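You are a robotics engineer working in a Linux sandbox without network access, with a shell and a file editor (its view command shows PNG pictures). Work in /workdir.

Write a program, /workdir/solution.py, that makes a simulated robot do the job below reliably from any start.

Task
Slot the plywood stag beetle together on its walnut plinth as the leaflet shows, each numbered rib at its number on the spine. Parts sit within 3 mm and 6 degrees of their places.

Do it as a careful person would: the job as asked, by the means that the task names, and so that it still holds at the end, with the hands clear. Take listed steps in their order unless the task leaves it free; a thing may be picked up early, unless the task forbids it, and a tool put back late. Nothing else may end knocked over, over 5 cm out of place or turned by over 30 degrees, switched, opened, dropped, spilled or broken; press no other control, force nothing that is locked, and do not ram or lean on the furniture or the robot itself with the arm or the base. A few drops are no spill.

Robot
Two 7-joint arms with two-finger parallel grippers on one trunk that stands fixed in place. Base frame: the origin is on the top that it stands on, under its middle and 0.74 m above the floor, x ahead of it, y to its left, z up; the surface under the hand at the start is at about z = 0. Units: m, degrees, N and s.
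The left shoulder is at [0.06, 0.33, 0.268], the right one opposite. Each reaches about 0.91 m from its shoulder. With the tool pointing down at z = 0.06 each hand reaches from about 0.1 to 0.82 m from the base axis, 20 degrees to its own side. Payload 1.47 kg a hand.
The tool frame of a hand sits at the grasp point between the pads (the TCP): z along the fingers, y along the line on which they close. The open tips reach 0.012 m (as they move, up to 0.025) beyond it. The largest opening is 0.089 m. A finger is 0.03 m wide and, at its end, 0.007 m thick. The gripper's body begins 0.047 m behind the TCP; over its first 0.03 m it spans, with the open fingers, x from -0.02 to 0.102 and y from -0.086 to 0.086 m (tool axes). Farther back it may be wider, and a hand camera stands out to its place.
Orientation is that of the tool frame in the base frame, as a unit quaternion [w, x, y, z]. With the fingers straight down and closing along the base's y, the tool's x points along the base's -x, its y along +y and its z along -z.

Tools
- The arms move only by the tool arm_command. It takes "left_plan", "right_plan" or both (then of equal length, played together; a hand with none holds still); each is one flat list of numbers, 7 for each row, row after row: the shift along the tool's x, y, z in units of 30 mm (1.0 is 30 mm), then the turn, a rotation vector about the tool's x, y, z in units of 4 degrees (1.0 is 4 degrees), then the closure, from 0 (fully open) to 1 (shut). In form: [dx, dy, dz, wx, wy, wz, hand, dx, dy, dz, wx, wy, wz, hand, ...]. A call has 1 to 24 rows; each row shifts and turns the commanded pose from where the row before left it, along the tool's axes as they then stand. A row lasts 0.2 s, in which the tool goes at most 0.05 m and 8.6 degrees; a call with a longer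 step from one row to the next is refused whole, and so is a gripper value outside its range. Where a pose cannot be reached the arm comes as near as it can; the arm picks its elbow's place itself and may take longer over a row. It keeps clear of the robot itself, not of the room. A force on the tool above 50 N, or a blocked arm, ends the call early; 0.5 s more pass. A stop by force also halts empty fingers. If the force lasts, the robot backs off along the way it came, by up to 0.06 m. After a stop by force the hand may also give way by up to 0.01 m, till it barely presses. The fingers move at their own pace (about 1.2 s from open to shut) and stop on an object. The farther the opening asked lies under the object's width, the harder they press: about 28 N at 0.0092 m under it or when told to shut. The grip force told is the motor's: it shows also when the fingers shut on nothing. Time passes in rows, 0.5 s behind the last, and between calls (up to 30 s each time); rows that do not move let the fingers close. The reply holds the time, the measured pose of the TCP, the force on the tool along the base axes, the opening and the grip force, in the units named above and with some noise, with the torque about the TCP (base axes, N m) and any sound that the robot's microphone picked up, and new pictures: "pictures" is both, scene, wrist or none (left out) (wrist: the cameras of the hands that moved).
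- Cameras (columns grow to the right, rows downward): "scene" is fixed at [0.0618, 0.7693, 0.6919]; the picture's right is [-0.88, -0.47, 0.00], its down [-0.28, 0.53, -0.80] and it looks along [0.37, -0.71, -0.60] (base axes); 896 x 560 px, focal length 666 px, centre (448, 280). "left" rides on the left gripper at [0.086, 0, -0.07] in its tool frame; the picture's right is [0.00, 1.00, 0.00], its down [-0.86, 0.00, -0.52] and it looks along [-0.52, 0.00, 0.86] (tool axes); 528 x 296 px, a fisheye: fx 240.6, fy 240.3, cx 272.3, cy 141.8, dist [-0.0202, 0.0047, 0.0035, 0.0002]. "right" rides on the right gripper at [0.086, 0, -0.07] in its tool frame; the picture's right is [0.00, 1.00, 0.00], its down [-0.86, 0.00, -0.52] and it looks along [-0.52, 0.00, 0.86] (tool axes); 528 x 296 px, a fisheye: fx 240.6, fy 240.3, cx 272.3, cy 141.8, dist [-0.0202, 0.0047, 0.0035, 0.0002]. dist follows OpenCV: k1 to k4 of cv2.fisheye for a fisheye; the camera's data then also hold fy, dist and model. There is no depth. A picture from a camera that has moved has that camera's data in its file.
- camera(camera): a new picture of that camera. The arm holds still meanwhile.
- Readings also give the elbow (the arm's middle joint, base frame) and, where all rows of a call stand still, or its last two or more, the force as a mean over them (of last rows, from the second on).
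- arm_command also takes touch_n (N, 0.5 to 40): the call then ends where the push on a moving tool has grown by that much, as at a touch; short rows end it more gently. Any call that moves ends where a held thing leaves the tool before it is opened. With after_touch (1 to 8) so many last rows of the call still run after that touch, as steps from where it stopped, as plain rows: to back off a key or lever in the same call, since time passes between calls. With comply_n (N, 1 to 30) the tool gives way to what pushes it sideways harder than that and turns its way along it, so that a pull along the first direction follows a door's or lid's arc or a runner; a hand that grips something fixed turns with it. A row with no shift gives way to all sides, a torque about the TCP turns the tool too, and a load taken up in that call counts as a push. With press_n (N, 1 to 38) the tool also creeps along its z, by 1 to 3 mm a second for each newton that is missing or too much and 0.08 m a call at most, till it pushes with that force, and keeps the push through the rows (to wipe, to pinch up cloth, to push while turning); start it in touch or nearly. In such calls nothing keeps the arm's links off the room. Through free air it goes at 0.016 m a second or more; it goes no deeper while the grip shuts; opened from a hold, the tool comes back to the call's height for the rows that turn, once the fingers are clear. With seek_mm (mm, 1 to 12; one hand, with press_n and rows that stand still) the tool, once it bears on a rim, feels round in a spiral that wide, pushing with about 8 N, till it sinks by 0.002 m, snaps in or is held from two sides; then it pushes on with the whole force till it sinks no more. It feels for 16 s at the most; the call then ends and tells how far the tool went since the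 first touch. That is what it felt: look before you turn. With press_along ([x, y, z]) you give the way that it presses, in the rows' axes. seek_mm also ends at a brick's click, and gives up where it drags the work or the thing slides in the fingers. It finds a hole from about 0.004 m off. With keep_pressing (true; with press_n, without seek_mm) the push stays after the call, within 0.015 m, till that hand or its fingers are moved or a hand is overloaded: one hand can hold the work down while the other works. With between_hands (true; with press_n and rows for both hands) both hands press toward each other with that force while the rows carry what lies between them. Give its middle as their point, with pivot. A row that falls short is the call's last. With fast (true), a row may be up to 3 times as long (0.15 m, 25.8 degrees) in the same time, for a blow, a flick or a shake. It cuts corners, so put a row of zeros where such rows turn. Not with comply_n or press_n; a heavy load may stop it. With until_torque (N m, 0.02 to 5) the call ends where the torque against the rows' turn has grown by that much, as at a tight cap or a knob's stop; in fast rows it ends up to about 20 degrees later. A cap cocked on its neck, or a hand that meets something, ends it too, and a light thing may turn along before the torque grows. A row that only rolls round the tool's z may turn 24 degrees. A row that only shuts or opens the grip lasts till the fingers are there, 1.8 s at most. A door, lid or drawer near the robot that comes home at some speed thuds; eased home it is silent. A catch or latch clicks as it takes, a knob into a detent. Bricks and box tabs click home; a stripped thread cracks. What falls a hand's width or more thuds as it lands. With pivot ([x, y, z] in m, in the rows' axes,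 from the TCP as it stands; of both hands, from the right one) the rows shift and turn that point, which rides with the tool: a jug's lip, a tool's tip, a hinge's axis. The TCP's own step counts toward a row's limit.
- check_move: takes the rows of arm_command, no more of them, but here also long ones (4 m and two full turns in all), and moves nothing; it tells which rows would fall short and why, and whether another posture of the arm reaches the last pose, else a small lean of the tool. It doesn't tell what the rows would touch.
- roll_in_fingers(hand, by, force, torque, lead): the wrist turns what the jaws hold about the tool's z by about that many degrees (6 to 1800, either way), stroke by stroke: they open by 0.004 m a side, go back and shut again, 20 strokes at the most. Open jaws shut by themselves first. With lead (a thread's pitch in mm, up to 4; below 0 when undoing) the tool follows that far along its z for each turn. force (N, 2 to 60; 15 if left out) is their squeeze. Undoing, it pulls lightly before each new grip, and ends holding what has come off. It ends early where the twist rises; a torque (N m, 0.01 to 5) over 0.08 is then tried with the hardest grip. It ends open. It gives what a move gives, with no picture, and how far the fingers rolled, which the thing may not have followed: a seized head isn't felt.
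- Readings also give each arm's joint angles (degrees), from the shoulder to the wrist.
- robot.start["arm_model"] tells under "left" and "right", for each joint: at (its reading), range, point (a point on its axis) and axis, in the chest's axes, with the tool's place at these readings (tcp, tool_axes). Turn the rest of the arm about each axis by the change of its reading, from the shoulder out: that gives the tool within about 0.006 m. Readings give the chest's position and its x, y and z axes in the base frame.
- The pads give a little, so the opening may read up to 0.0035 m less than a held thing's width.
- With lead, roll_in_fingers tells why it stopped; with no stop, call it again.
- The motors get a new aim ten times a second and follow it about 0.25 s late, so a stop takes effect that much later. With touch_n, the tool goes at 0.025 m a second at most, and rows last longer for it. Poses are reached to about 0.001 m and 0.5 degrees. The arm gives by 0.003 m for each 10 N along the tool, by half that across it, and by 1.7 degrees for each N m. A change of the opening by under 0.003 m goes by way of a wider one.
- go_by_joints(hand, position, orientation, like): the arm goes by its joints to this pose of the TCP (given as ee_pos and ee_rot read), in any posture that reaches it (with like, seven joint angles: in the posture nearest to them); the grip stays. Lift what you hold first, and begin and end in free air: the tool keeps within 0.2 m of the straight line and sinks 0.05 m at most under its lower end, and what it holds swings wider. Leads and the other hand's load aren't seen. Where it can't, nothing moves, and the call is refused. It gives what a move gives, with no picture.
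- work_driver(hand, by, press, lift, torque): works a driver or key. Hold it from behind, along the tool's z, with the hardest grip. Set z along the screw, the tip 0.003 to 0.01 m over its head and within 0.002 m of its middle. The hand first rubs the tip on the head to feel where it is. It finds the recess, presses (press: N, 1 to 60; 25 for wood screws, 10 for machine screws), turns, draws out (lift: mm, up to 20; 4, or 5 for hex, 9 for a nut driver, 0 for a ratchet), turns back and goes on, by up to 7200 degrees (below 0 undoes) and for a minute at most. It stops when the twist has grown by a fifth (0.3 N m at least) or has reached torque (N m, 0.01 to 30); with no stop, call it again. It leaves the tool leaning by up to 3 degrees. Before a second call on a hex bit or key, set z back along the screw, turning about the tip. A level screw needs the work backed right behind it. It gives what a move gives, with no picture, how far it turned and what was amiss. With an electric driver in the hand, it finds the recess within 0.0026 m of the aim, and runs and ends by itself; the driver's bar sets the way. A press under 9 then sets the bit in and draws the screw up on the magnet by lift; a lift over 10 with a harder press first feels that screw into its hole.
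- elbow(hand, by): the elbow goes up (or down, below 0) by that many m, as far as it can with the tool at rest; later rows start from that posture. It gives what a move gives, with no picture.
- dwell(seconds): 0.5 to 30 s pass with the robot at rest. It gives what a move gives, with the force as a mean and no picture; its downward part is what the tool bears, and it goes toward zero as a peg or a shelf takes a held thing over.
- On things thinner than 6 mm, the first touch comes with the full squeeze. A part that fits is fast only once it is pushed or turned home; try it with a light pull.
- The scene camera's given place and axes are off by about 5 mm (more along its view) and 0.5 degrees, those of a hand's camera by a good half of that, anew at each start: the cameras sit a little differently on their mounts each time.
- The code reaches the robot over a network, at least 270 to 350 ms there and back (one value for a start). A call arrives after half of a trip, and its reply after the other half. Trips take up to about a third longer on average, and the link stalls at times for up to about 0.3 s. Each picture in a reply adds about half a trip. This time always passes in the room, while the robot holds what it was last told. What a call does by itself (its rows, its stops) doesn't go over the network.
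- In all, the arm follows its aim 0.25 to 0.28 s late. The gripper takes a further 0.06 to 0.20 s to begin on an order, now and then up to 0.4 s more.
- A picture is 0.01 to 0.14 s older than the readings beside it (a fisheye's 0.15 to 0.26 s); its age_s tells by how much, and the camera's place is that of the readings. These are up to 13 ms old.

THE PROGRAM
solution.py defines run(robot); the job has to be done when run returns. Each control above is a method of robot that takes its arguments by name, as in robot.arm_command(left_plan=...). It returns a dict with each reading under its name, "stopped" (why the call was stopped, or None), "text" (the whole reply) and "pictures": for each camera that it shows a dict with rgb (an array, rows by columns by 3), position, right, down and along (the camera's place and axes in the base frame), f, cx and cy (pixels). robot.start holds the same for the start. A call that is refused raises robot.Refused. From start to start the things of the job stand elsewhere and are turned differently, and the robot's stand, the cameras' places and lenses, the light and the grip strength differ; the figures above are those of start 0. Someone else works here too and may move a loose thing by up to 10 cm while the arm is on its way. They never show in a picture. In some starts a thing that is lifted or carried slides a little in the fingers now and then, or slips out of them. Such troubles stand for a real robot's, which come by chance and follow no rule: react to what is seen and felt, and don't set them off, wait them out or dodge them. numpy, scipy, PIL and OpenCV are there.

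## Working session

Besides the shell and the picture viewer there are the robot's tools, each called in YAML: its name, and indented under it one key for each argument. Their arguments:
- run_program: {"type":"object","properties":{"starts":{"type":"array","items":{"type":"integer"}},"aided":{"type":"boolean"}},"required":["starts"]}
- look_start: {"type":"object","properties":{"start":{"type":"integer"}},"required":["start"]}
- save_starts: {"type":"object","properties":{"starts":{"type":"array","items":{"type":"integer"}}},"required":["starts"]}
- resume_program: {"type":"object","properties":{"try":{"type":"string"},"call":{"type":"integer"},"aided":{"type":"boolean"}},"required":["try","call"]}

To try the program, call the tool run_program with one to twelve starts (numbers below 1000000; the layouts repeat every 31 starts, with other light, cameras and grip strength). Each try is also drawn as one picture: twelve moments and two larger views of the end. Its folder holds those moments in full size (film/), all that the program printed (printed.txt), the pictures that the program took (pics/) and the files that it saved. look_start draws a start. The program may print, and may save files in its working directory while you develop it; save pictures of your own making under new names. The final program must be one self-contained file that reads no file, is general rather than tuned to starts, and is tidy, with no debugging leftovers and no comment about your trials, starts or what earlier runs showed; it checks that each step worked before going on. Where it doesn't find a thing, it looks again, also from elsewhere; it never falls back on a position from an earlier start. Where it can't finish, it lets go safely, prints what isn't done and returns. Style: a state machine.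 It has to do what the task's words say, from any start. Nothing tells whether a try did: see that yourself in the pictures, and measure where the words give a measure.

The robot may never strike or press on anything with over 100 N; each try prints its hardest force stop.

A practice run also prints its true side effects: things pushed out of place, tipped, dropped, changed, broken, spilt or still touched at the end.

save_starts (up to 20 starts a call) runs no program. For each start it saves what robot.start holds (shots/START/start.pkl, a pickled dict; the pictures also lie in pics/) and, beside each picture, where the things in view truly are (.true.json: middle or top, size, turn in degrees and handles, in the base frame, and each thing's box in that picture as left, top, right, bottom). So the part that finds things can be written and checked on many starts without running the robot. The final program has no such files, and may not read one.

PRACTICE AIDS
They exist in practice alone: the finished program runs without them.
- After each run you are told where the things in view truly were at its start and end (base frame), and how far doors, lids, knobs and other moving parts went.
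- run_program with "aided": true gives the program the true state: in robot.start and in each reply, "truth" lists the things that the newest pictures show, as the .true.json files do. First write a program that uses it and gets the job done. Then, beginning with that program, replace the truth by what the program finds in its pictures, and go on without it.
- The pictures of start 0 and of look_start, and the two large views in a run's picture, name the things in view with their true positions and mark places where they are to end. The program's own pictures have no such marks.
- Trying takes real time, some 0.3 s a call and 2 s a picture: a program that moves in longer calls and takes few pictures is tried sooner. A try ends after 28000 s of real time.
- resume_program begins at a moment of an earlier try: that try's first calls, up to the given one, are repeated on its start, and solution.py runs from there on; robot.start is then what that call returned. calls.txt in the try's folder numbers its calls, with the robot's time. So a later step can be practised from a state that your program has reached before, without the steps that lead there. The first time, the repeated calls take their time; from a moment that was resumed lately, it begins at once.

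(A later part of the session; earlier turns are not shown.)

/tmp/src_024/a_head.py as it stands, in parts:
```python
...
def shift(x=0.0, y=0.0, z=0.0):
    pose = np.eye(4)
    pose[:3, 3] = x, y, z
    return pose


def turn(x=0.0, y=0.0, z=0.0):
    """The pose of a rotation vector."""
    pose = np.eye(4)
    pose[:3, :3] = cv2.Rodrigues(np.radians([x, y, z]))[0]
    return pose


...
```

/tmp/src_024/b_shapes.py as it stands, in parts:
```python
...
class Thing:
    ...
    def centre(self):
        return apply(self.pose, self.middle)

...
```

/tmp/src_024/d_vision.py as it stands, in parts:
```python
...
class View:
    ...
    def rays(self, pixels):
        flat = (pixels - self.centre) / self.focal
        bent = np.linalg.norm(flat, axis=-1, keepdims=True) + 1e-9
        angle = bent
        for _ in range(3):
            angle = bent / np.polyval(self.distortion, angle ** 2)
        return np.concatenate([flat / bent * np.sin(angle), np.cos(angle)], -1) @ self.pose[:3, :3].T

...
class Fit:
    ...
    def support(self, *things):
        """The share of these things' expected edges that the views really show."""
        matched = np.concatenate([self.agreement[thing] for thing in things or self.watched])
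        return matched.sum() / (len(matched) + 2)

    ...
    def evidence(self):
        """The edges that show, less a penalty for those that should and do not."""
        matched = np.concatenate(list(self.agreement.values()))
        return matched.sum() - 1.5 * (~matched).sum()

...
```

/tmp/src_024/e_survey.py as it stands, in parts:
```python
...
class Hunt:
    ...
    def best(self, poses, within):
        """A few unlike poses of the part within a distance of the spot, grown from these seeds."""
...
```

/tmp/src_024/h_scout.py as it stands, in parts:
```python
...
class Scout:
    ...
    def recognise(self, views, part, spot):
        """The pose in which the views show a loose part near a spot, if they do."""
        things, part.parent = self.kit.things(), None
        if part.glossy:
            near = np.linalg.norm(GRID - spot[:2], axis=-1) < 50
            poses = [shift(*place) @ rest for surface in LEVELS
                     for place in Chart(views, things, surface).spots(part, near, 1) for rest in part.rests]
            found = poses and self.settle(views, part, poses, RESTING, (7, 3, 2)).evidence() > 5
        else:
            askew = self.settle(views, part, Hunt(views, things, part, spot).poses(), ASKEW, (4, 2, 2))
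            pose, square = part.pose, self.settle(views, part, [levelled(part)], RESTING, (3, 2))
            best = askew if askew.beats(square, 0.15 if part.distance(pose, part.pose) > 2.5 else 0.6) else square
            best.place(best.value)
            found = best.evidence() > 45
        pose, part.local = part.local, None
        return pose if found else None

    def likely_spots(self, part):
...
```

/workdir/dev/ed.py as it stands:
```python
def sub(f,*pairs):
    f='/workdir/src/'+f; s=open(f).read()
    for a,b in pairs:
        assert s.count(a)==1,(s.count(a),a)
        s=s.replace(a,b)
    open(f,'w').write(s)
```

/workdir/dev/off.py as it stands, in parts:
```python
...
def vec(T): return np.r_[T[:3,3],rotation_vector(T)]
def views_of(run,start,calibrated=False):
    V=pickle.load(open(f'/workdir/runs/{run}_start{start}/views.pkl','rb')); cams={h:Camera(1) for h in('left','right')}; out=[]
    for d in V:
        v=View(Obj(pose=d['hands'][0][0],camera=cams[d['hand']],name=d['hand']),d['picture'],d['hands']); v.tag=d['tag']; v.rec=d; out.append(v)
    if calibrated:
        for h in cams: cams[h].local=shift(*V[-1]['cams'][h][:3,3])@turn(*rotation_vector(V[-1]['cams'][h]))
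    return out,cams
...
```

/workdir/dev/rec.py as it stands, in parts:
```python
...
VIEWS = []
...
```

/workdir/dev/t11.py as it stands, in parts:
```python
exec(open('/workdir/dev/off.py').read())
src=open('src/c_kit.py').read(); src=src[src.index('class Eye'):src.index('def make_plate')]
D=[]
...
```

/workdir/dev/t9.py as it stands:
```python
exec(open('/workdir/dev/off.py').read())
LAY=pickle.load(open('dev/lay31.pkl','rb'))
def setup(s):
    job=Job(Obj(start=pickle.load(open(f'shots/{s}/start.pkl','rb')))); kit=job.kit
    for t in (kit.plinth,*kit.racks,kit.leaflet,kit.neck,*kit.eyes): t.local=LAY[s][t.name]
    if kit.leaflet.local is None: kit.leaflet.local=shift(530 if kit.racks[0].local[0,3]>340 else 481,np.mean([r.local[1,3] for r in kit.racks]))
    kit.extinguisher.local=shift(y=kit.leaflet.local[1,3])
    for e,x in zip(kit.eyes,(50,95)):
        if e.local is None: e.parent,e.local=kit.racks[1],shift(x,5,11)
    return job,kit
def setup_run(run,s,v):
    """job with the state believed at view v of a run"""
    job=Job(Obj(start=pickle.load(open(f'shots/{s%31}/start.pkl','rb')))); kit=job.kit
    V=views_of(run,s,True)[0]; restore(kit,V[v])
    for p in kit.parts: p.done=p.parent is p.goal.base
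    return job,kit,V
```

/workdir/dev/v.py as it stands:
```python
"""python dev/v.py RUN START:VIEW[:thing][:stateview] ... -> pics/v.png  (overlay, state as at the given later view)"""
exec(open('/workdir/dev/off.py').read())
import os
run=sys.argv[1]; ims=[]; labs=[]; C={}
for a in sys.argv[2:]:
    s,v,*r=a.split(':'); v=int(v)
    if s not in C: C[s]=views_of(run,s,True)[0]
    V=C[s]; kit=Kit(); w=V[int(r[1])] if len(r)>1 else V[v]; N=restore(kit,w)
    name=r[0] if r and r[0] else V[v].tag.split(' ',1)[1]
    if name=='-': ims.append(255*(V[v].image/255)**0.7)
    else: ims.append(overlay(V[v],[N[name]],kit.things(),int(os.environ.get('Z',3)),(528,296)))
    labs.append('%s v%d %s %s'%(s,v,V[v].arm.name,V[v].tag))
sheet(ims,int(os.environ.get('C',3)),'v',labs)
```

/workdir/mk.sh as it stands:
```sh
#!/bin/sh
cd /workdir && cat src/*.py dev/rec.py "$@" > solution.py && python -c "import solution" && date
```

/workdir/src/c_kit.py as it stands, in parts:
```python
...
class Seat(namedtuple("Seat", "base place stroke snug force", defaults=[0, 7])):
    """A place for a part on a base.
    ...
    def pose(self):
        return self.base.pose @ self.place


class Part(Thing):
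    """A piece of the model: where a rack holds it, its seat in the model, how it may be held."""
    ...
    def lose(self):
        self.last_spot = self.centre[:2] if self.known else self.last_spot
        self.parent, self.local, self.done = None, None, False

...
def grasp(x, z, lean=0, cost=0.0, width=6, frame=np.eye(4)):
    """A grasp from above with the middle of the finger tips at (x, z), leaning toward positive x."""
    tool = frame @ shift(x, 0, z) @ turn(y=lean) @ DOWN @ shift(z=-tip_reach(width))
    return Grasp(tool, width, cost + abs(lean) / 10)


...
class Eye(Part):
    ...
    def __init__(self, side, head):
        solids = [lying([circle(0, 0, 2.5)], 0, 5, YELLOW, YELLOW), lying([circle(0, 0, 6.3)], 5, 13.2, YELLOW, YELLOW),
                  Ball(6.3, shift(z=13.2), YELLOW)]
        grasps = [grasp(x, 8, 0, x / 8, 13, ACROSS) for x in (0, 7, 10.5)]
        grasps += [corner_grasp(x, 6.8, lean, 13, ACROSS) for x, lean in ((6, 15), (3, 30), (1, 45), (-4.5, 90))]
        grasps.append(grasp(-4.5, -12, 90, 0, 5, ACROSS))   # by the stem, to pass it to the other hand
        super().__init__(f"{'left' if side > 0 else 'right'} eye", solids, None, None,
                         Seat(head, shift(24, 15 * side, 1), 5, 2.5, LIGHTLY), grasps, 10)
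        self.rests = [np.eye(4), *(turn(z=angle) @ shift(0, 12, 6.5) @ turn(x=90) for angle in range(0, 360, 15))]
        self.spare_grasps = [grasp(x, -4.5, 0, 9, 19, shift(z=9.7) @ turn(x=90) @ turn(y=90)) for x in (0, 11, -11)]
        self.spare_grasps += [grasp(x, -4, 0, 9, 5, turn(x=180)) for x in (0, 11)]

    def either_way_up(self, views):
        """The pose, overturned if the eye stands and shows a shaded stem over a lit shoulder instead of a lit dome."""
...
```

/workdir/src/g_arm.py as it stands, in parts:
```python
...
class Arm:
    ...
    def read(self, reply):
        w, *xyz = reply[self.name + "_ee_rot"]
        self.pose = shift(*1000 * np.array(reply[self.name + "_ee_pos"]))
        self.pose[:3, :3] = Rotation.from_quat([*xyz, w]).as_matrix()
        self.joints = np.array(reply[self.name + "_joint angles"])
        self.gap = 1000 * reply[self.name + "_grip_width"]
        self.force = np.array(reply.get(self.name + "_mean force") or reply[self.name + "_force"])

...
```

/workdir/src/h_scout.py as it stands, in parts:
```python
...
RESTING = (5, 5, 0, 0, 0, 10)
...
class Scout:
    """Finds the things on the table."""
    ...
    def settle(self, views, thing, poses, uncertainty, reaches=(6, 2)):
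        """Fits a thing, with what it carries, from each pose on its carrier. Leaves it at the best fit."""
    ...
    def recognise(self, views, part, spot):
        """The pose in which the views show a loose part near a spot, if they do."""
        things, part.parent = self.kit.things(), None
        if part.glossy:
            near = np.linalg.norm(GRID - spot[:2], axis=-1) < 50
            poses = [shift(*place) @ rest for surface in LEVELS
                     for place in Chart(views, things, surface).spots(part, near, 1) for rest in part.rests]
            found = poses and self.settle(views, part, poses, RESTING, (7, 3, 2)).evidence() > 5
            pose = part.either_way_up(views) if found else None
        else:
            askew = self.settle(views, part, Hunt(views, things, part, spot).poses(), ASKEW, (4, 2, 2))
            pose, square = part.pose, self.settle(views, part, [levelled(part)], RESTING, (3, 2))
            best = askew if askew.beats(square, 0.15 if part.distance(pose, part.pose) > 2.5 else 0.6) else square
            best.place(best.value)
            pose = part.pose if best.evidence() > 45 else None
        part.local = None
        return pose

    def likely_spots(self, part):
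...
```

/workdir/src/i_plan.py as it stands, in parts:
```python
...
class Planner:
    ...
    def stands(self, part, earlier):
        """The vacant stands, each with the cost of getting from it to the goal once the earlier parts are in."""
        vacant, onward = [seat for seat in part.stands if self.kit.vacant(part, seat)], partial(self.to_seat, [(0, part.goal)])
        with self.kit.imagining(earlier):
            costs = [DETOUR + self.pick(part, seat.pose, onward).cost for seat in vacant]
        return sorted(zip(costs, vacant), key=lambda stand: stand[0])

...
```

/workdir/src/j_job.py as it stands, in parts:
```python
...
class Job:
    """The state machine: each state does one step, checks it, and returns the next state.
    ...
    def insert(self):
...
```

```bash
cd /workdir; cat > dev/e43.py <<'EOF'

# dev: an eye is put into awkward poses and fetched back
_init=Job.__init__; STEPS=[]
def init(self,robot):
    _init(self,robot); k=self.kit; e=k.eyes[0]; R=k.racks[1]
    k.todo=lambda:[e] if not e.done else []; k.earlier=lambda p:[]
    e.grasps,e.spare_grasps=e.grasps+e.spare_grasps,[]
    STEPS.extend([Seat(R,shift(75,-70,35.5)@turn(x=180),3),e.stands[0],e.beds[0],Seat(R,shift(60,-134,0)@e.rests[7],3),e.stands[0]])
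    e.goal=STEPS.pop(0)
Job.__init__=init
def review(self):
    e=self.kit.eyes[0]; print('placed',e.centre.round(),'call',CALLS[0])
    if not STEPS: return self.finish
    hole=e.goal is e.stands[0]; e.goal=STEPS.pop(0); e.done=False
    if hole: return self.choose
    e.lose(); e.haunts=[]; self.troubles.clear(); return self.survey
Job.review=review
_found=Part.found_loose
def found(self,pose):
    _found(self,pose); print('  found',self.name,self.centre.round(),'tilt %.0f'%np.degrees(np.arccos(np.clip(self.pose[2,2],-1,1))),'view',len(VIEWS))
Part.found_loose=found
EOF
./mk.sh dev/e43.py
```

```text
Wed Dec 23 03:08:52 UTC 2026
```

run_program:
  starts: [16,3]
  aided: true

```text
start 16: the program crashed; ended at 547 s after 205 calls; force stops 0; side effects: none; picture: runs/027_start16/film.png
truly, at the start (base frame, m): walnut plinth middle [0.197, 0.175, 0.012], turned 89.0 degrees; wide leg arch middle [0.461, 0.422, 0.036], turned -90.0 degrees; medium leg arch middle [0.465, 0.548, 0.035], turned -90.0 degrees; narrow leg arch middle [0.421, 0.422, 0.035], turned -90.0 degrees; shell rib middle [0.295, 0.548, 0.022], turned -90.0 degrees; shell rib middle [0.301, 0.422, 0.026], turned -90.0 degrees; shell rib middle [0.363, 0.548, 0.03], turned -90.0 degrees; shell rib middle [0.431, 0.548, 0.032], turned -90.0 degrees; shell rib middle [0.381, 0.422, 0.033], turned -90.0 degrees; shell rib middle [0.397, 0.548, 0.032], turned -90.0 degrees; chest rib middle [0.341, 0.422, 0.028], turned -90.0 degrees; chest rib middle [0.329, 0.548, 0.026], turned -90.0 degrees; neck piece middle [0.57, 0.432, 0.012], turned 96.0 degrees; feeler piece middle [0.261, 0.422, 0.023], turned -90.0 degrees; spine piece middle [0.463, -0.157, 0.042], turned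 -90.0 degrees; wing rail middle [0.418, -0.093, 0.026], turned -90.0 degrees
truly, at the end (base frame, m): walnut plinth middle [0.197, 0.175, 0.012], turned 89.0 degrees; wide leg arch middle [0.461, 0.422, 0.036], turned -90.0 degrees; medium leg arch middle [0.465, 0.548, 0.035], turned -90.0 degrees; narrow leg arch middle [0.421, 0.422, 0.035], turned -90.0 degrees; shell rib middle [0.295, 0.548, 0.022], turned -90.0 degrees; shell rib middle [0.301, 0.422, 0.026], turned -90.0 degrees; shell rib middle [0.363, 0.548, 0.03], turned -90.0 degrees; shell rib middle [0.431, 0.548, 0.032], turned -90.0 degrees; shell rib middle [0.381, 0.422, 0.033], turned -90.0 degrees; shell rib middle [0.397, 0.548, 0.032], turned -90.0 degrees; chest rib middle [0.341, 0.422, 0.028], turned -90.0 degrees; chest rib middle [0.329, 0.548, 0.026], turned -90.0 degrees; neck piece middle [0.57, 0.432, 0.012], turned 96.0 degrees; feeler piece middle [0.261, 0.422, 0.023], turned -90.0 degrees; spine piece middle [0.463, -0.157, 0.042], turned -90.0 degrees; wing rail middle [0.418, -0.093, 0.026], turned -90.0 degrees
  found right eye [ 517. -149.   10.] tilt 0 view 19
  found left eye [ 225. -154.   10.] tilt 0 view 22
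  found neck [570. 431.  12.] tilt 0 view 24
Trouble: the left eye was not gripped
Trouble: the left eye was not gripped
placed [ 293. -230.   26.] call 149
Trouble: the left eye is not to be seen
Traceback (most recent call last):
  File "solution.py", line 2263, in run
    try: _run(robot)
         ~~~~^^^^^^^
  File "solution.py", line 2194, in run
    Job(robot).run()
    ~~~~~~~~~~~~~~^^
  File "solution.py", line 1999, in run
    state = state()
  File "solution.py", line 2256, in g
    return f(self, *a, **k)
  File "solution.py", line 2040, in choose
    for self.part in (*self.early, due, *self.kit.around(due)):
                                         ~~~~~~~~~~~~~~~^^^^^
  File "solution.py", line 550, in around
    gaps = {other: distance_to([other], apply(part.pose, part.points), np.inf).min() for other in self.todo()}
                                        ~~~~~^^^^^^^^^^^^^^^^^^^^^^^^
  File "solution.py", line 38, in apply
    return np.asarray(points, float) @ pose[:3, :3].T + pose[:3, 3]
                                       ~~~~^^^^^^^^
TypeError: 'NoneType' object is not subscriptable

start 3: the program crashed; ended at 1071 s after 598 calls; force stops 0; side effects: none; picture: runs/027_start3/film.png
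truly, at the start (base frame, m): walnut plinth middle [0.279, 0.205, 0.012], turned -157.0 degrees; wide leg arch middle [0.466, 0.418, 0.036], turned -93.0 degrees; medium leg arch middle [0.476, 0.544, 0.035], turned -93.0 degrees; narrow leg arch middle [0.426, 0.42, 0.035], turned -93.0 degrees; shell rib middle [0.306, 0.551, 0.022], turned -93.0 degrees; shell rib middle [0.306, 0.425, 0.026], turned -93.0 degrees; shell rib middle [0.374, 0.548, 0.03], turned -93.0 degrees; shell rib middle [0.442, 0.545, 0.032], turned -93.0 degrees; shell rib middle [0.386, 0.421, 0.033], turned -93.0 degrees; shell rib middle [0.408, 0.547, 0.032], turned -93.0 degrees; chest rib middle [0.346, 0.423, 0.028], turned -93.0 degrees; chest rib middle [0.34, 0.55, 0.026], turned -93.0 degrees; neck piece middle [0.389, 0.633, 0.012], turned -35.0 degrees; feeler piece middle [0.266, 0.427, 0.023], turned -93.0 degrees; spine piece middle [0.45, -0.154, 0.042], turned -92.0 degrees; wing rail middle [0.407, -0.089, 0.026], turned -92.0 degrees
truly, at the end (base frame, m): walnut plinth middle [0.279, 0.205, 0.012], turned -157.0 degrees; wide leg arch middle [0.466, 0.418, 0.036], turned -93.0 degrees; medium leg arch middle [0.476, 0.544, 0.035], turned -93.0 degrees; narrow leg arch middle [0.426, 0.42, 0.035], turned -93.0 degrees; shell rib middle [0.306, 0.551, 0.022], turned -93.0 degrees; shell rib middle [0.306, 0.425, 0.026], turned -93.0 degrees; shell rib middle [0.374, 0.548, 0.03], turned -93.0 degrees; shell rib middle [0.442, 0.545, 0.032], turned -93.0 degrees; shell rib middle [0.386, 0.421, 0.033], turned -93.0 degrees; shell rib middle [0.408, 0.547, 0.032], turned -93.0 degrees; chest rib middle [0.346, 0.423, 0.028], turned -93.0 degrees; chest rib middle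 [0.34, 0.55, 0.026], turned -93.0 degrees; neck piece middle [0.389, 0.633, 0.012], turned -35.0 degrees; feeler piece middle [0.266, 0.427, 0.023], turned -93.0 degrees; spine piece middle [0.45, -0.154, 0.042], turned -92.0 degrees; wing rail middle [0.407, -0.089, 0.026], turned -92.0 degrees
  found right eye [ 413. -304.   10.] tilt 0 view 19
  found left eye [ 511. -195.   10.] tilt 0 view 22
  found neck [389. 633.  12.] tilt 0 view 25
Trouble: the right arm finds no clear way
Trouble: the left arm finds no clear way
Trouble: the left arm finds no clear way
Trouble: the left arm finds no clear way
Trouble: the left arm finds no clear way
Trouble: the right arm finds no clear way
placed [ 276. -221.   26.] call 385
Trouble: the left eye is not to be seen
Traceback (most recent call last):
  File "solution.py", line 2263, in run
    try: _run(robot)
         ~~~~^^^^^^^
  File "solution.py", line 2194, in run
    Job(robot).run()
    ~~~~~~~~~~~~~~^^
  File "solution.py", line 1999, in run
    state = state()
  File "solution.py", line 2256, in g
    return f(self, *a, **k)
  File "solution.py", line 2040, in choose
    for self.part in (*self.early, due, *self.kit.around(due)):
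                                         ~~~~~~~~~~~~~~~^^^^^
  File "solution.py", line 550, in around
    gaps = {other: distance_to([other], apply(part.pose, part.points), np.inf).min() for other in self.todo()}
                                        ~~~~~^^^^^^^^^^^^^^^^^^^^^^^^
  File "solution.py", line 38, in apply
    return np.asarray(points, float) @ pose[:3, :3].T + pose[:3, 3]
                                       ~~~~^^^^^^^^
TypeError: 'NoneType' object is not subscriptable
```

```bash
cd /workdir; grep -n "^==" runs/027_start16/log.txt | cut -d' ' -f2 | tr '\n' ' '; awk '/== review/{f=1} f' runs/027_start16/log.txt | grep -v "go  at\|pictures" | cut -c1-200 | head; python - <<'EOF'
exec(open('/workdir/dev/off.py').read())
for s in (16,3):
    V=views_of('027',s,True)[0]; print(s,[(i,v.tag.split()[0]) for i,v in enumerate(V) if i==0 or V[i-1].tag!=v.tag],len(V))
EOF
grep -A14 "== hand_over" runs/027_start16/log.txt | cut -c1-200 | head -50
```

```text
survey choose approach grip carry hand_over recover carry hand_over recover carry hand_over carry align insert release verify choose survey recover choose 16 [(0, 'survey'), (24, 'approach'), (25, 'hand_over'), (31, 'align'), (33, 'verify'), (35, 'survey')] 54
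3 [(0, 'survey'), (25, 'approach'), (26, 'hand_over'), (36, 'align'), (38, 'verify'), (40, 'survey')] 59
== hand_over left eye
   REFUSED go_by_joints it found no way there; nothing moved {'hand': 'right', 'position': [0.32284266219962976, -0.029717380792863225, 0.2676747840448578], 'orientation': [0.41654849281919265, -0.438
   #71 t=229 r r2  at [ 222.5 -154.7  149.4] err [-0.1 -0.5 -0.6] F [-0.8 -0.7 -0.5] gap 12.9 
   REFUSED go_by_joints it found no way there; nothing moved {'hand': 'right', 'position': [0.32284266219962976, -0.029717380792863225, 0.2676747840448578], 'orientation': [0.41654849281919265, -0.438
   #72 t=230 r r2  at [ 222.3 -154.2  189. ] err [-0.3 -0.  -1. ] F [0.  0.  0.4] gap 12.9 
   REFUSED go_by_joints it found no way there; nothing moved {'hand': 'right', 'position': [0.32284266219962976, -0.029717380792863225, 0.2676747840448578], 'orientation': [0.41654849281919265, -0.438
   #73 t=232 r r2  at [ 222.4 -154.4  239.1] err [-0.2 -0.2 -0.9] F [-0.7  0.1 -0.4] gap 12.9 
   #74 t=236 r go  at [398.8 -32.7 373.1] err [ 0.1 -0.3 -0.4] F [-0.1  0.   0.1] gap 12.9 [  16.  -27.    4.  160.  -50.  -37. -126.]
   #75 t=237 r go  at [323.2 -29.2 267.7] err [0.4 0.5 0. ] F [ 0.5  0.  -0.4] gap 12.9 [  14.  -26.    4.  162.  -82.  -36. -124.]
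   #76 t=239 l r4  at [570.8 455.9 239.3] err [-0.8  0.4 -0.7] F [ 0.2  0.  -0.3] gap 89.1 
   #77 t=242 l go  at [366.8  46.5 349.3] err [0.6 1.1 0.4] F [ 0.1  0.6 -0.5] gap 89.1 [ 22. -12.  -2. 118.  41.  85.  73.]
   #78 t=243 l r1 {'pictures': 'wrist'} at [366.3  45.6 349.2] err [0.1 0.2 0.3] F [ 0.2 -0.   0.4] gap 89.1 
   #79 t=245 r r1 {'pictures': 'wrist'} at [322.9 -29.5 267.3] err [ 0.1  0.2 -0.4] F [ 0.2 -0.2  0.1] gap 12.9 
     fit v26 0.46 | left eye [-0.   0.1  0.1 -0.  -0.  -0. ] | left eye 12/24
     fit v26 0.46 | left eye [-0.   0.4  0.6  0.4 -0.  -0. ] | left eye 12/24
--
== hand_over left eye
   REFUSED go_by_joints it found no way there; nothing moved {'hand': 'right', 'position': [0.34432837527927734, -0.03434316159886063, 0.25381843947246824], 'orientation': [-0.6045139810698739, 0.6472
   REFUSED go_by_joints it found no way there; nothing moved {'hand': 'right', 'position': [0.34432837527927734, -0.03434316159886063, 0.25381843947246824], 'orientation': [-0.6045139810698739, 0.6472
   REFUSED go_by_joints it found no way there; nothing moved {'hand': 'right', 'position': [0.34432837527927734, -0.03434316159886063, 0.25381843947246824], 'orientation': [-0.6045139810698739, 0.6472
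   REFUSED go_by_joints it found no way there; nothing moved {'hand': 'right', 'position': [0.34432837527927734, -0.03434316159886063, 0.25381843947246824], 'orientation': [-0.6045139810698739, 0.6472
   #87 t=283 r r1  at [323.2 -29.4 289.5] err [ 0.4  0.3 -0.5] F [0.3 0.2 0.5] gap 12.9 
   REFUSED go_by_joints it found no way there; nothing moved {'hand': 'right', 'position': [0.34432837527927734, -0.03434316159886063, 0.29], 'orientation': [-0.6045139810698739, 0.6472229537836531, -
   #88 t=285 r go  at [412.1 -29.1 441.4] err [ 0.   0.8 -0.4] F [ 0.3  0.7 -0.1] gap 12.9 [ 14. -26.   4. 152. -53. -42. -93.]
   #89 t=289 r go  at [ 448.1 -238.3  273.9] err [-0.4 -0.3  0.4] F [0.2 0.5 0.1] gap 12.9 [ 13. -15.   0. 125.   0.  70.  21.]
   REFUSED go_by_joints it found no way there; nothing moved {'hand': 'right', 'position': [0.5930663566003271, -0.1622924031848109, 0.21607458662165513], 'orientation': [-0.21520423353040857, 0.87790
   #90 t=292 r go  at [ 330.5 -277.7  327.2] err [-0.4  0.2  0.4] F [-0.2 -0.2  0.8] gap 12.9 [  9. -40.   1. 135.   1.  85.  87.]
   #91 t=295 r go  at [ 568.  -198.4  263.6] err [-0.   0.7 -0.5] F [-0.7 -0.1  0.1] gap 12.9 [  9. -11.   1. 143. -38.   2. 121.]
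   REFUSED go_by_joints it found no way there; nothing moved {'hand': 'right', 'position': [0.34432837527927734, -0.03434316159886063, 0.25381843947246824], 'orientation': [-0.6045139810698739, 0.6472
   #92 t=298 r go  at [ 452.6 -260.4  273.5] err [-0.6  0.3  0. ] F [ 0.2  0.6 -0.3] gap 12.9 [ 10. -15.   0. 125.   0.  70. 121.]
   #93 t=299 r go  at [ 455.2 -270.3  273.1] err [ 0.4  0.3 -0.4] F [-0.1 -0.2  0.4] gap 12.9 [  5. -15.   4. 125.   1.  70. 154.]
--
== hand_over left eye
   #121 t=384 r go  at [ 370.7 -131.2  230.6] err [ 0.5  0.1 -0.3] F [-0.6 -0.2 -0.4] gap 12.9 [ 48. -27. -38. 149.  42.  55.  24.]
   #122 t=386 r go  at [358.6 -22.8 240.2] err [ 0.6 -0.3  0.3] F [ 0.5 -0.4  0.9] gap 12.9 [  1.  26.   9. 130.  81. 110.  -8.]
   #123 t=388 l go  at [274.3 182.1  99.7] err [0.3 0.4 0.1] F [-0.5 -0.8  0.9] gap 14.6 [ -38.   27.   40.  134. -157.  -51.  -61.]
   #124 t=390 l go  at [305.  246.9 282. ] err [-0.3  0.1  0.3] F [-0.5 -0.5  0.5] gap 14.6 [   4.  -15.    0.  125. -165.  -70.  -58.]
   #125 t=393 l go  at [563.6  77.5 445.1] err [-0.6 -0.6 -0.1] F [ 0.1 -1.   0.1] gap 14.6 [ 15. -15.   3. 125. -82.  -1.  30.]
   #126 t=396 l go  at [390.8 106.9 273.9] err [-0.5 -0.3  0.4] F [-0.3  0.5  0.2] gap 14.6 [ 31. -15.   3. 125.   1.  70. 117.]
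   #127 t=398 l go  at [330.8  52.4 341.1] err [ 0.1 -0.2  0.1] F [-0.5  0.  -0.9] gap 14.6 [ 35. -42.  -1. 148.  37.  47. 118.]
   #128 t=399 l r1 {'pictures': 'wrist'} at [330.8  52.3 340.6] err [ 0.1 -0.3 -0.4] F [0.1 0.  0. ] gap 14.6 
   #129 t=400 r r1 {'pictures': 'wrist'} at [358.2 -22.4 239.9] err [0.2 0.1 0. ] F [-0.1  0.   0. ] gap 12.9 
     fit v30 0.43 | left eye [-0. -0. -0. -0.  0.  0.] | left eye 6/12
     fit v30 0.43 | left eye [-0.  -0.1 -0.  -0.   0.   0. ] | left eye 6/12
   #130 t=403 l go  at [447.4 121.  430.5] err [ 0.1 -0.3 -0.5] F [ 0.6 -0.7  0.5] gap 14.6 [ 28. -43.  -3. 152. -40.   6.  43.]
   #131 t=405 l go  at [294.7  79.8 322.5] err [-0.1 -0.  -0.3] F [0.5 0.1 0.5] gap 14.6 [  22.  -44.   -7.  156. -118.  -33.  -31.]
   #132 t=410 l r19 {'touch_n': 4} at [338.3  16.6 276.7] err [-0.9  0.2  0.3] F [ 0.4 -0.6 -0.3] gap 14.6 
```

```bash
cd /workdir; grep -B5 "== recover" runs/027_start16/log.txt | cut -c1-260 | head -14; Z=6 python dev/v.py 027 16:33 16:34 16:31 16:45:left\ eye:34 16:46:left\ eye:34 16:47:left\ eye:34 3:50:left\ eye:39 3:51:left\ eye:39 3:52:left\ eye:39; sed -n '/^class Chart/,/^class Clues/p' src/e_survey.py; sed -n '1,22p' src/e_survey.py
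```

```text
   #82 t=252 l r8 {'touch_n': 6} at [402.3  86.5 226.3] err [ 0.   0.6 -0.4] F [ 0.  -0.3 -0.1] gap 14.7 
   #83 t=258 l r19 {'touch_n': 4} at [359.5  12.3 254.1] err [0.3 0.6 0.2] F [-0.3 -0.2  0.4] gap 14.7 
   #84 t=259 l r1  at [360.8  13.7 253.6] err [ 1.6  2.  -0.3] F [0.8 1.3 0. ] gap 0.1 
   #85 t=261 l r1  at [360.   12.3 253.8] err [ 0.8  0.6 -0.1] F [ 0.7  1.1 -0.2] gap 14.6 
   #86 t=264 l r12  at [402.6  87.4 226.9] err [0.4 1.3 0. ] F [-0.4  0.5 -0.1] gap 14.6 
== recover left eye
--
   #116 t=353 l go  at [341.  109.5 277.8] err [ 0.3 -0.2 -0.3] F [-0.6 -0.4 -0.5] gap 14.6 [ -82.   78.   92.  140. -169.  -28.  -40.]
   #117 t=358 l r19 {'touch_n': 4} at [347.8  21.5 268.1] err [0.1 1.1 0.6] F [-0.5 -0.1  0.4] gap 14.6 
   #118 t=360 l r1  at [348.2  22.6 268.3] err [0.5 2.2 0.8] F [ 0.5  1.6 -0. ] gap 0.0 
   #119 t=361 l r1  at [347.7  21.6 268.2] err [0.  1.2 0.7] F [-0.   1.2  0. ] gap 14.6 
   #120 t=364 l r12  at [340.7 110.8 277.6] err [-0.3  1.1  0.4] F [-0.2 -1.   0.9] gap 14.6 
== recover left eye
--
class Chart:
    """Views laid over a plan of the table, as far as they should show one kind of bare surface."""

    def __init__(self, views, things, surface=TABLE):
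        self.views, self.surface = views, surface
        self.sheets = [self.sort_out(view, things) for view in views]

    def sort_out(self, view, things):
        """A view's tones, where it should show the surface, and where something may be lying on that."""
        height, width = view.image.shape[:2]
        pixels, tone = np.stack(np.meshgrid(np.arange(0.5, width, 2), np.arange(0.5, height, 2)), -1), tones(view)
        bare = view.shows(pixels, 3, 1.0) & (view.render(pixels, things)[1] == self.surface).all(-1)
        odd = bare = cv2.erode(cv2.resize(bare.astype(np.uint8), (width, height)), np.ones((5, 5))) > 0
        if self.surface != TABLE and bare.any():
            odd = bare & (np.linalg.norm((tone - np.median(tone[bare], axis=0)) / (1.1, 0.4, 0.8), axis=-1) > 1)
        return np.moveaxis(tone, -1, 0), bare, odd

    def plan(self, kind, height, unseen=0.0):
        """For each cell, the share of the views that show this kind of colour there. Near views count most."""
        points, votes, counts = np.insert(GRID, 2, LEVELS[self.surface] + height, -1), 0.01 * unseen, 0.01
        for view, (tone, bare, odd) in zip(self.views, self.sheets):
            layers = np.dstack([kind(*tone) & odd, bare]).astype(np.float32)
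            layers = cv2.remap(layers, view.project(points).astype(np.float32), None, cv2.INTER_LINEAR)
            weight = (430 / np.linalg.norm(points - view.pose[:3, 3], axis=-1)) ** 4
            votes, counts = votes + weight * layers[..., 0], counts + weight * layers[..., 1]
        return votes / counts

    @staticmethod
    def peaks(score, apart, count):
        for _ in range(count):
            cell = np.unravel_index(score.argmax(), score.shape)
            if score[cell] > 0.02:
                yield cell
            score = np.where(np.linalg.norm(GRID - GRID[cell], axis=-1) < apart, 0, score)

    def rectangles(self, kind, thing, count):
        """The poses at which the top of a slab stands out best."""
        plan, angles, scores = self.plan(kind, thing.high[2], 0.3), range(-90, 90, 5), []
        offsets = CELL * np.stack(np.mgrid[-52:53, -52:53], -1)
        for angle in angles:
            outside = (np.abs(offsets @ about_z(angle)[:2, :2]) - thing.high[:2]).max(-1)
            zones = outside < 0, (outside < 0) & (outside > -20), (outside > 0) & (outside < 20)
            kernel = sum(weight * zone / zone.sum() for weight, zone in zip((0.5, 0.5, -0.7), zones))
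            scores.append(cv2.filter2D(plan, -1, kernel, borderType=cv2.BORDER_CONSTANT))
        best = np.argmax(scores, axis=0)
        return [shift(*GRID[cell]) @ turn(z=angles[best[cell]]) for cell in self.peaks(np.max(scores, 0), 150, count)]

    def leaflet_foot(self):
        """The middle of the line behind which paper begins."""
        plan = self.plan(is_paper, 0) * (GRID[..., 0] > 400) * (np.abs(GRID[..., 1]) < 560)
        kernel = np.outer([-1] * 5 + [0] + [1] * 5, np.ones(434 // CELL))
        return [shift(*GRID[cell]) for cell in self.peaks(cv2.filter2D(plan, -1, kernel), 60, 3)]

    def spots(self, part, likelihood, count):
        """Points of the surface where a lone patch of about the part's size shows, the plainest and likeliest first."""
        plan, radius = self.plan(LOOKS_LIKE[part.prisms[0].face], 11), part.high[0] / CELL
        score = cv2.GaussianBlur(plan, (0, 0), 1 + radius / 3) - 2.5 * cv2.GaussianBlur(plan, (0, 0), 6 + radius)
        return [np.r_[GRID[cell], LEVELS[self.surface]] for cell in self.peaks(score * likelihood, 12 + part.high[0], count)]


class Clues:
# ---------------------------------------------------------------- finding things without a guess

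CELL = 4
LEVELS = {TABLE: 0, PLY: 16, WALNUT: 24}   # of the table and the tops of the racks and the plinth
GRID = np.stack(np.meshgrid(np.arange(-200, 690, CELL), np.arange(-800, 840, CELL), indexing="ij"), -1).astype(float)


def tones(view):
    """Per pixel, as logarithms relative to the table: lightness, red over green, green over blue."""
    log = np.log(cv2.GaussianBlur(view.image, (3, 3), 0.7) + 6)
    tone = np.dstack([log[..., 1], log[..., 0] - log[..., 1], log[..., 1] - log[..., 2]])
    pixels = view.project(np.insert(GRID[60:180:3, 95:320:3], 2, 0, -1))
    column, row = pixels[view.shows(pixels)].astype(int).T
    bright = np.vstack([tone[row, column][tone[row, column, 0] > 4.1], (5, 0, 0)])
    coolest = bright[bright[:, 1:].sum(1).argsort()[:1 + len(bright) // 2]]
    return tone - np.median(coolest, axis=0)


def is_ply(light, red, yellow):
    return (red + yellow > 0.35) & (light > -0.15)
```

View /workdir/pics/v.png

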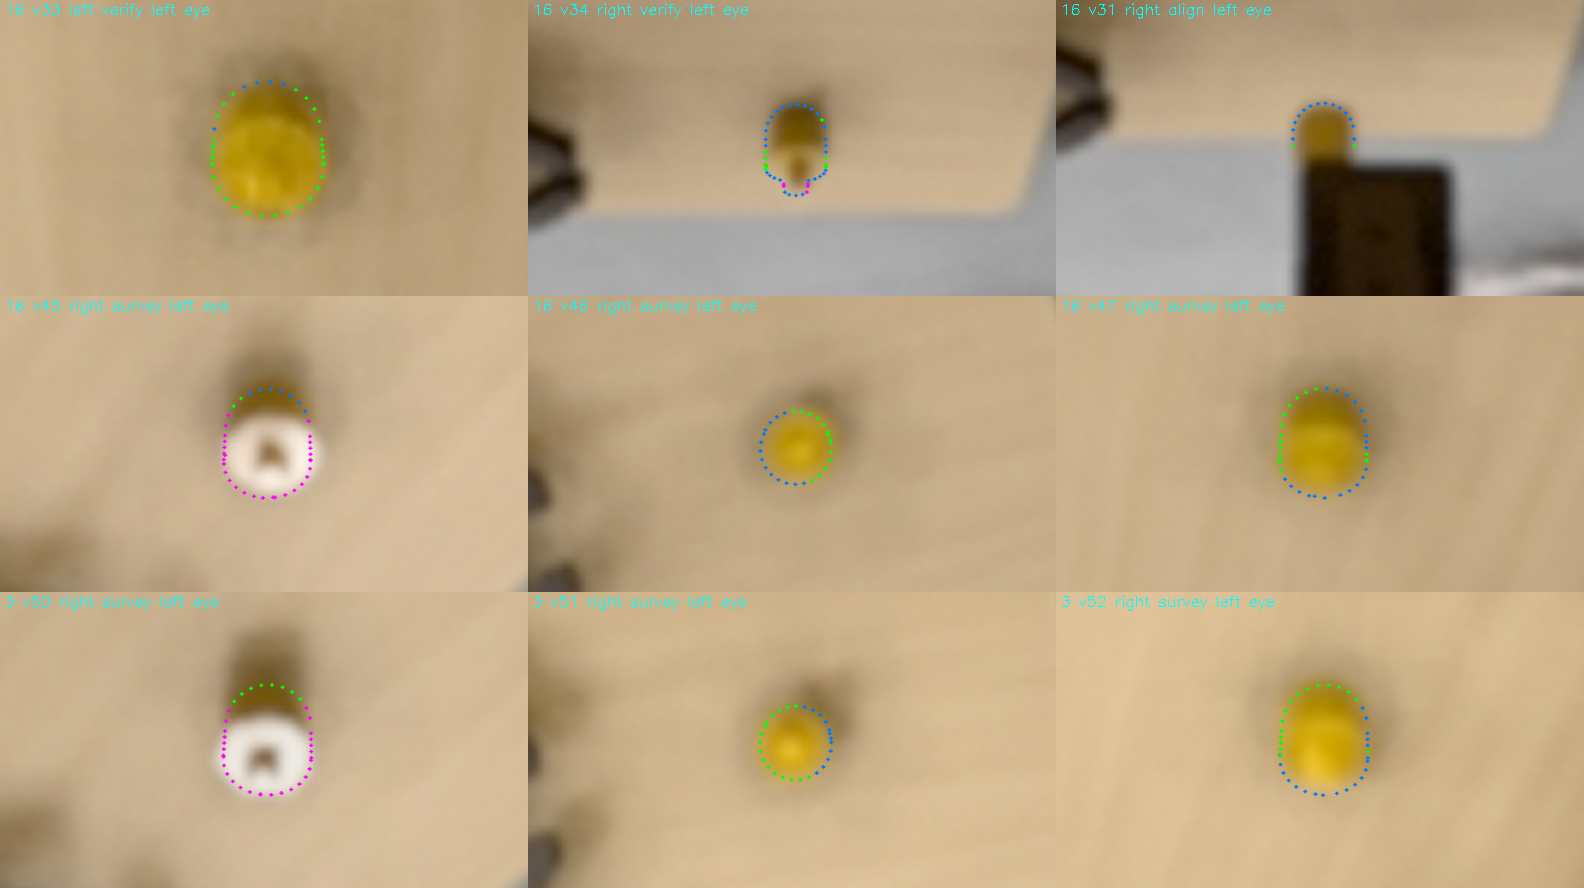

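```bash
cd /workdir; cat > dev/c4.py <<'EOF'
exec(open('/workdir/dev/t9.py').read())
LOG=[]; _s=Scout.settle
def st(self,*a):
    f=_s(self,*a); LOG.append('%.0f %.2f'%(f.evidence(),f.support())); return f
Scout.settle=st
for s,k,sv in ((16,45,34),(3,50,39)):
    job,kit,V=setup_run('027',s,sv); p=kit.eyes[0]; c=p.centre; p.lose()
    for a in range(k,len(V)-2,3):
        v=V[a+1]; r=v.rays(np.array([v.centre-(0,40)]))[0]; o=v.pose[:3,3]; spot=o-r*(o[2]-16)/r[2]
        LOG.clear(); P=job.scout.recognise(V[a:a+3],p,spot); print(s,a,spot.round(),c.round(),LOG,None if P is None else vec(P))
EOF
python dev/c4.py
```

```text
16 45 [ 298. -231.   16.] [ 293. -230.   26.] ['-18 0.49'] None
16 48 [ 297. -232.   16.] [ 293. -230.   26.] ['-30 0.44'] None
16 51 [398. 393.  16.] [ 293. -230.   26.] ['-134 0.00'] None
3 50 [ 281. -226.   16.] [ 277. -221.   26.] ['-28 0.46'] None
3 53 [ 281. -225.   16.] [ 277. -221.   26.] ['-38 0.42'] None
3 56 [461. 536.  16.] [ 277. -221.   26.] ['-79 0.12'] None
```

```bash
cd /workdir; cat > /tmp/e.py <<'EOF'
import sys; sys.path.insert(0,'/workdir/dev')
from ed import sub
sub('h_scout.py',
("""(7, 3, 2)).evidence() > 5
            pose = part.either_way_up(views) if found else None
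""","""(7, 3, 2)).support() > 0.3
            found = found and self.settle(views, part, [part.either_way_up(views)], RESTING, (3, 2)).support() > 0.55
"""),
("""            pose = part.pose if best.evidence() > 45 else None
        part.local = None
        return pose
""","""            found = best.evidence() > 45
        pose, part.local = part.local, None
        return pose if found else None
"""))
sub('c_kit.py',("grasp(x, -4, 0, 9, 5, turn(x=180))","grasp(x, -5.2, 0, 9, 5, turn(x=180))"))
EOF
python /tmp/e.py; python dev/c4.py; ./mk.sh dev/e43.py
```

```text
16 45 [ 298. -231.   16.] [ 293. -230.   26.] ['-18 0.49', '-4 0.57'] [ 292.9  -231.53   35.5   180.      0.43    0.  ]
16 48 [ 297. -232.   16.] [ 293. -230.   26.] ['-30 0.44', '-26 0.48'] None
16 51 [398. 393.  16.] [ 293. -230.   26.] ['-134 0.00'] None
3 50 [ 281. -226.   16.] [ 277. -221.   26.] ['-28 0.46', '-10 0.55'] None
3 53 [ 281. -225.   16.] [ 277. -221.   26.] ['-38 0.42', '-26 0.49'] None
3 56 [461. 536.  16.] [ 277. -221.   26.] ['-79 0.12'] None
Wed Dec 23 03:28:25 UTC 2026
```

```bash
cd /workdir; cat > /tmp/e.py <<'EOF'
import sys; sys.path.insert(0,'/workdir/dev')
from ed import sub
sub('h_scout.py',("RESTING, (3, 2)).support() > 0.55","RESTING, (3, 2)).support() > 0.45"))
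EOF
python /tmp/e.py; sed -i 's/e.lose(); e.haunts=\[\];/e.lose(); e.haunts=[]; self.surveyed=False;/' dev/e43.py; ./mk.sh dev/e43.py
```

```text
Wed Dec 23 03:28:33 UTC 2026
```

run_program:
  starts: [16]
  aided: true

```text
start 16: the program ran to its end; ended at 1345 s after 624 calls; force stops 0; side effects: none; picture: runs/028_start16/film.png
truly, at the start (base frame, m): walnut plinth middle [0.197, 0.175, 0.012], turned 89.0 degrees; wide leg arch middle [0.461, 0.422, 0.036], turned -90.0 degrees; medium leg arch middle [0.465, 0.548, 0.035], turned -90.0 degrees; narrow leg arch middle [0.421, 0.422, 0.035], turned -90.0 degrees; shell rib middle [0.295, 0.548, 0.022], turned -90.0 degrees; shell rib middle [0.301, 0.422, 0.026], turned -90.0 degrees; shell rib middle [0.363, 0.548, 0.03], turned -90.0 degrees; shell rib middle [0.431, 0.548, 0.032], turned -90.0 degrees; shell rib middle [0.381, 0.422, 0.033], turned -90.0 degrees; shell rib middle [0.397, 0.548, 0.032], turned -90.0 degrees; chest rib middle [0.341, 0.422, 0.028], turned -90.0 degrees; chest rib middle [0.329, 0.548, 0.026], turned -90.0 degrees; neck piece middle [0.57, 0.432, 0.012], turned 96.0 degrees; feeler piece middle [0.261, 0.422, 0.023], turned -90.0 degrees; spine piece middle [0.463, -0.157, 0.042], turned -90.0 degrees; wing rail middle [0.418, -0.093, 0.026], turned -90.0 degrees
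truly, at the end (base frame, m): walnut plinth middle [0.197, 0.175, 0.012], turned 89.0 degrees; wide leg arch middle [0.461, 0.422, 0.036], turned -90.0 degrees; medium leg arch middle [0.465, 0.548, 0.035], turned -90.0 degrees; narrow leg arch middle [0.421, 0.422, 0.035], turned -90.0 degrees; shell rib middle [0.295, 0.548, 0.022], turned -90.0 degrees; shell rib middle [0.301, 0.422, 0.026], turned -90.0 degrees; shell rib middle [0.363, 0.548, 0.03], turned -90.0 degrees; shell rib middle [0.431, 0.548, 0.032], turned -90.0 degrees; shell rib middle [0.381, 0.422, 0.033], turned -90.0 degrees; shell rib middle [0.397, 0.548, 0.032], turned -90.0 degrees; chest rib middle [0.341, 0.422, 0.028], turned -90.0 degrees; chest rib middle [0.329, 0.548, 0.026], turned -90.0 degrees; neck piece middle [0.57, 0.432, 0.012], turned 96.0 degrees; feeler piece middle [0.261, 0.422, 0.023], turned -90.0 degrees; spine piece middle [0.463, -0.157, 0.042], turned -90.0 degrees; wing rail middle [0.418, -0.093, 0.026], turned -90.0 degrees
  found right eye [ 518. -149.   10.] tilt 0 view 19
  found left eye [ 225. -154.   10.] tilt 0 view 22
  found neck [571. 431.  12.] tilt 0 view 24
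placed [ 293. -230.   26.] call 93
  found left eye [ 293. -231.   26.] tilt 180 view 44
placed [ 368. -205.   21.] call 157
placed [ 295. -230.   22.] call 187
  found left eye [ 296. -229.   22.] tilt 90 view 71
Trouble: the left eye does not sit well
placed [ 228. -213.    7.] call 348
  found left eye [ 231. -214.    7.] tilt 90 view 107
Trouble: the left eye is out of reach
  found left eye [ 231. -214.    7.] tilt 90 view 120
placed [ 368. -205.   21.] call 512
The beetle is complete.
```

```bash
cd /workdir; ./mk.sh; cp -r src /tmp/src_029
```

```text
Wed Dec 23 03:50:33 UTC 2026
```

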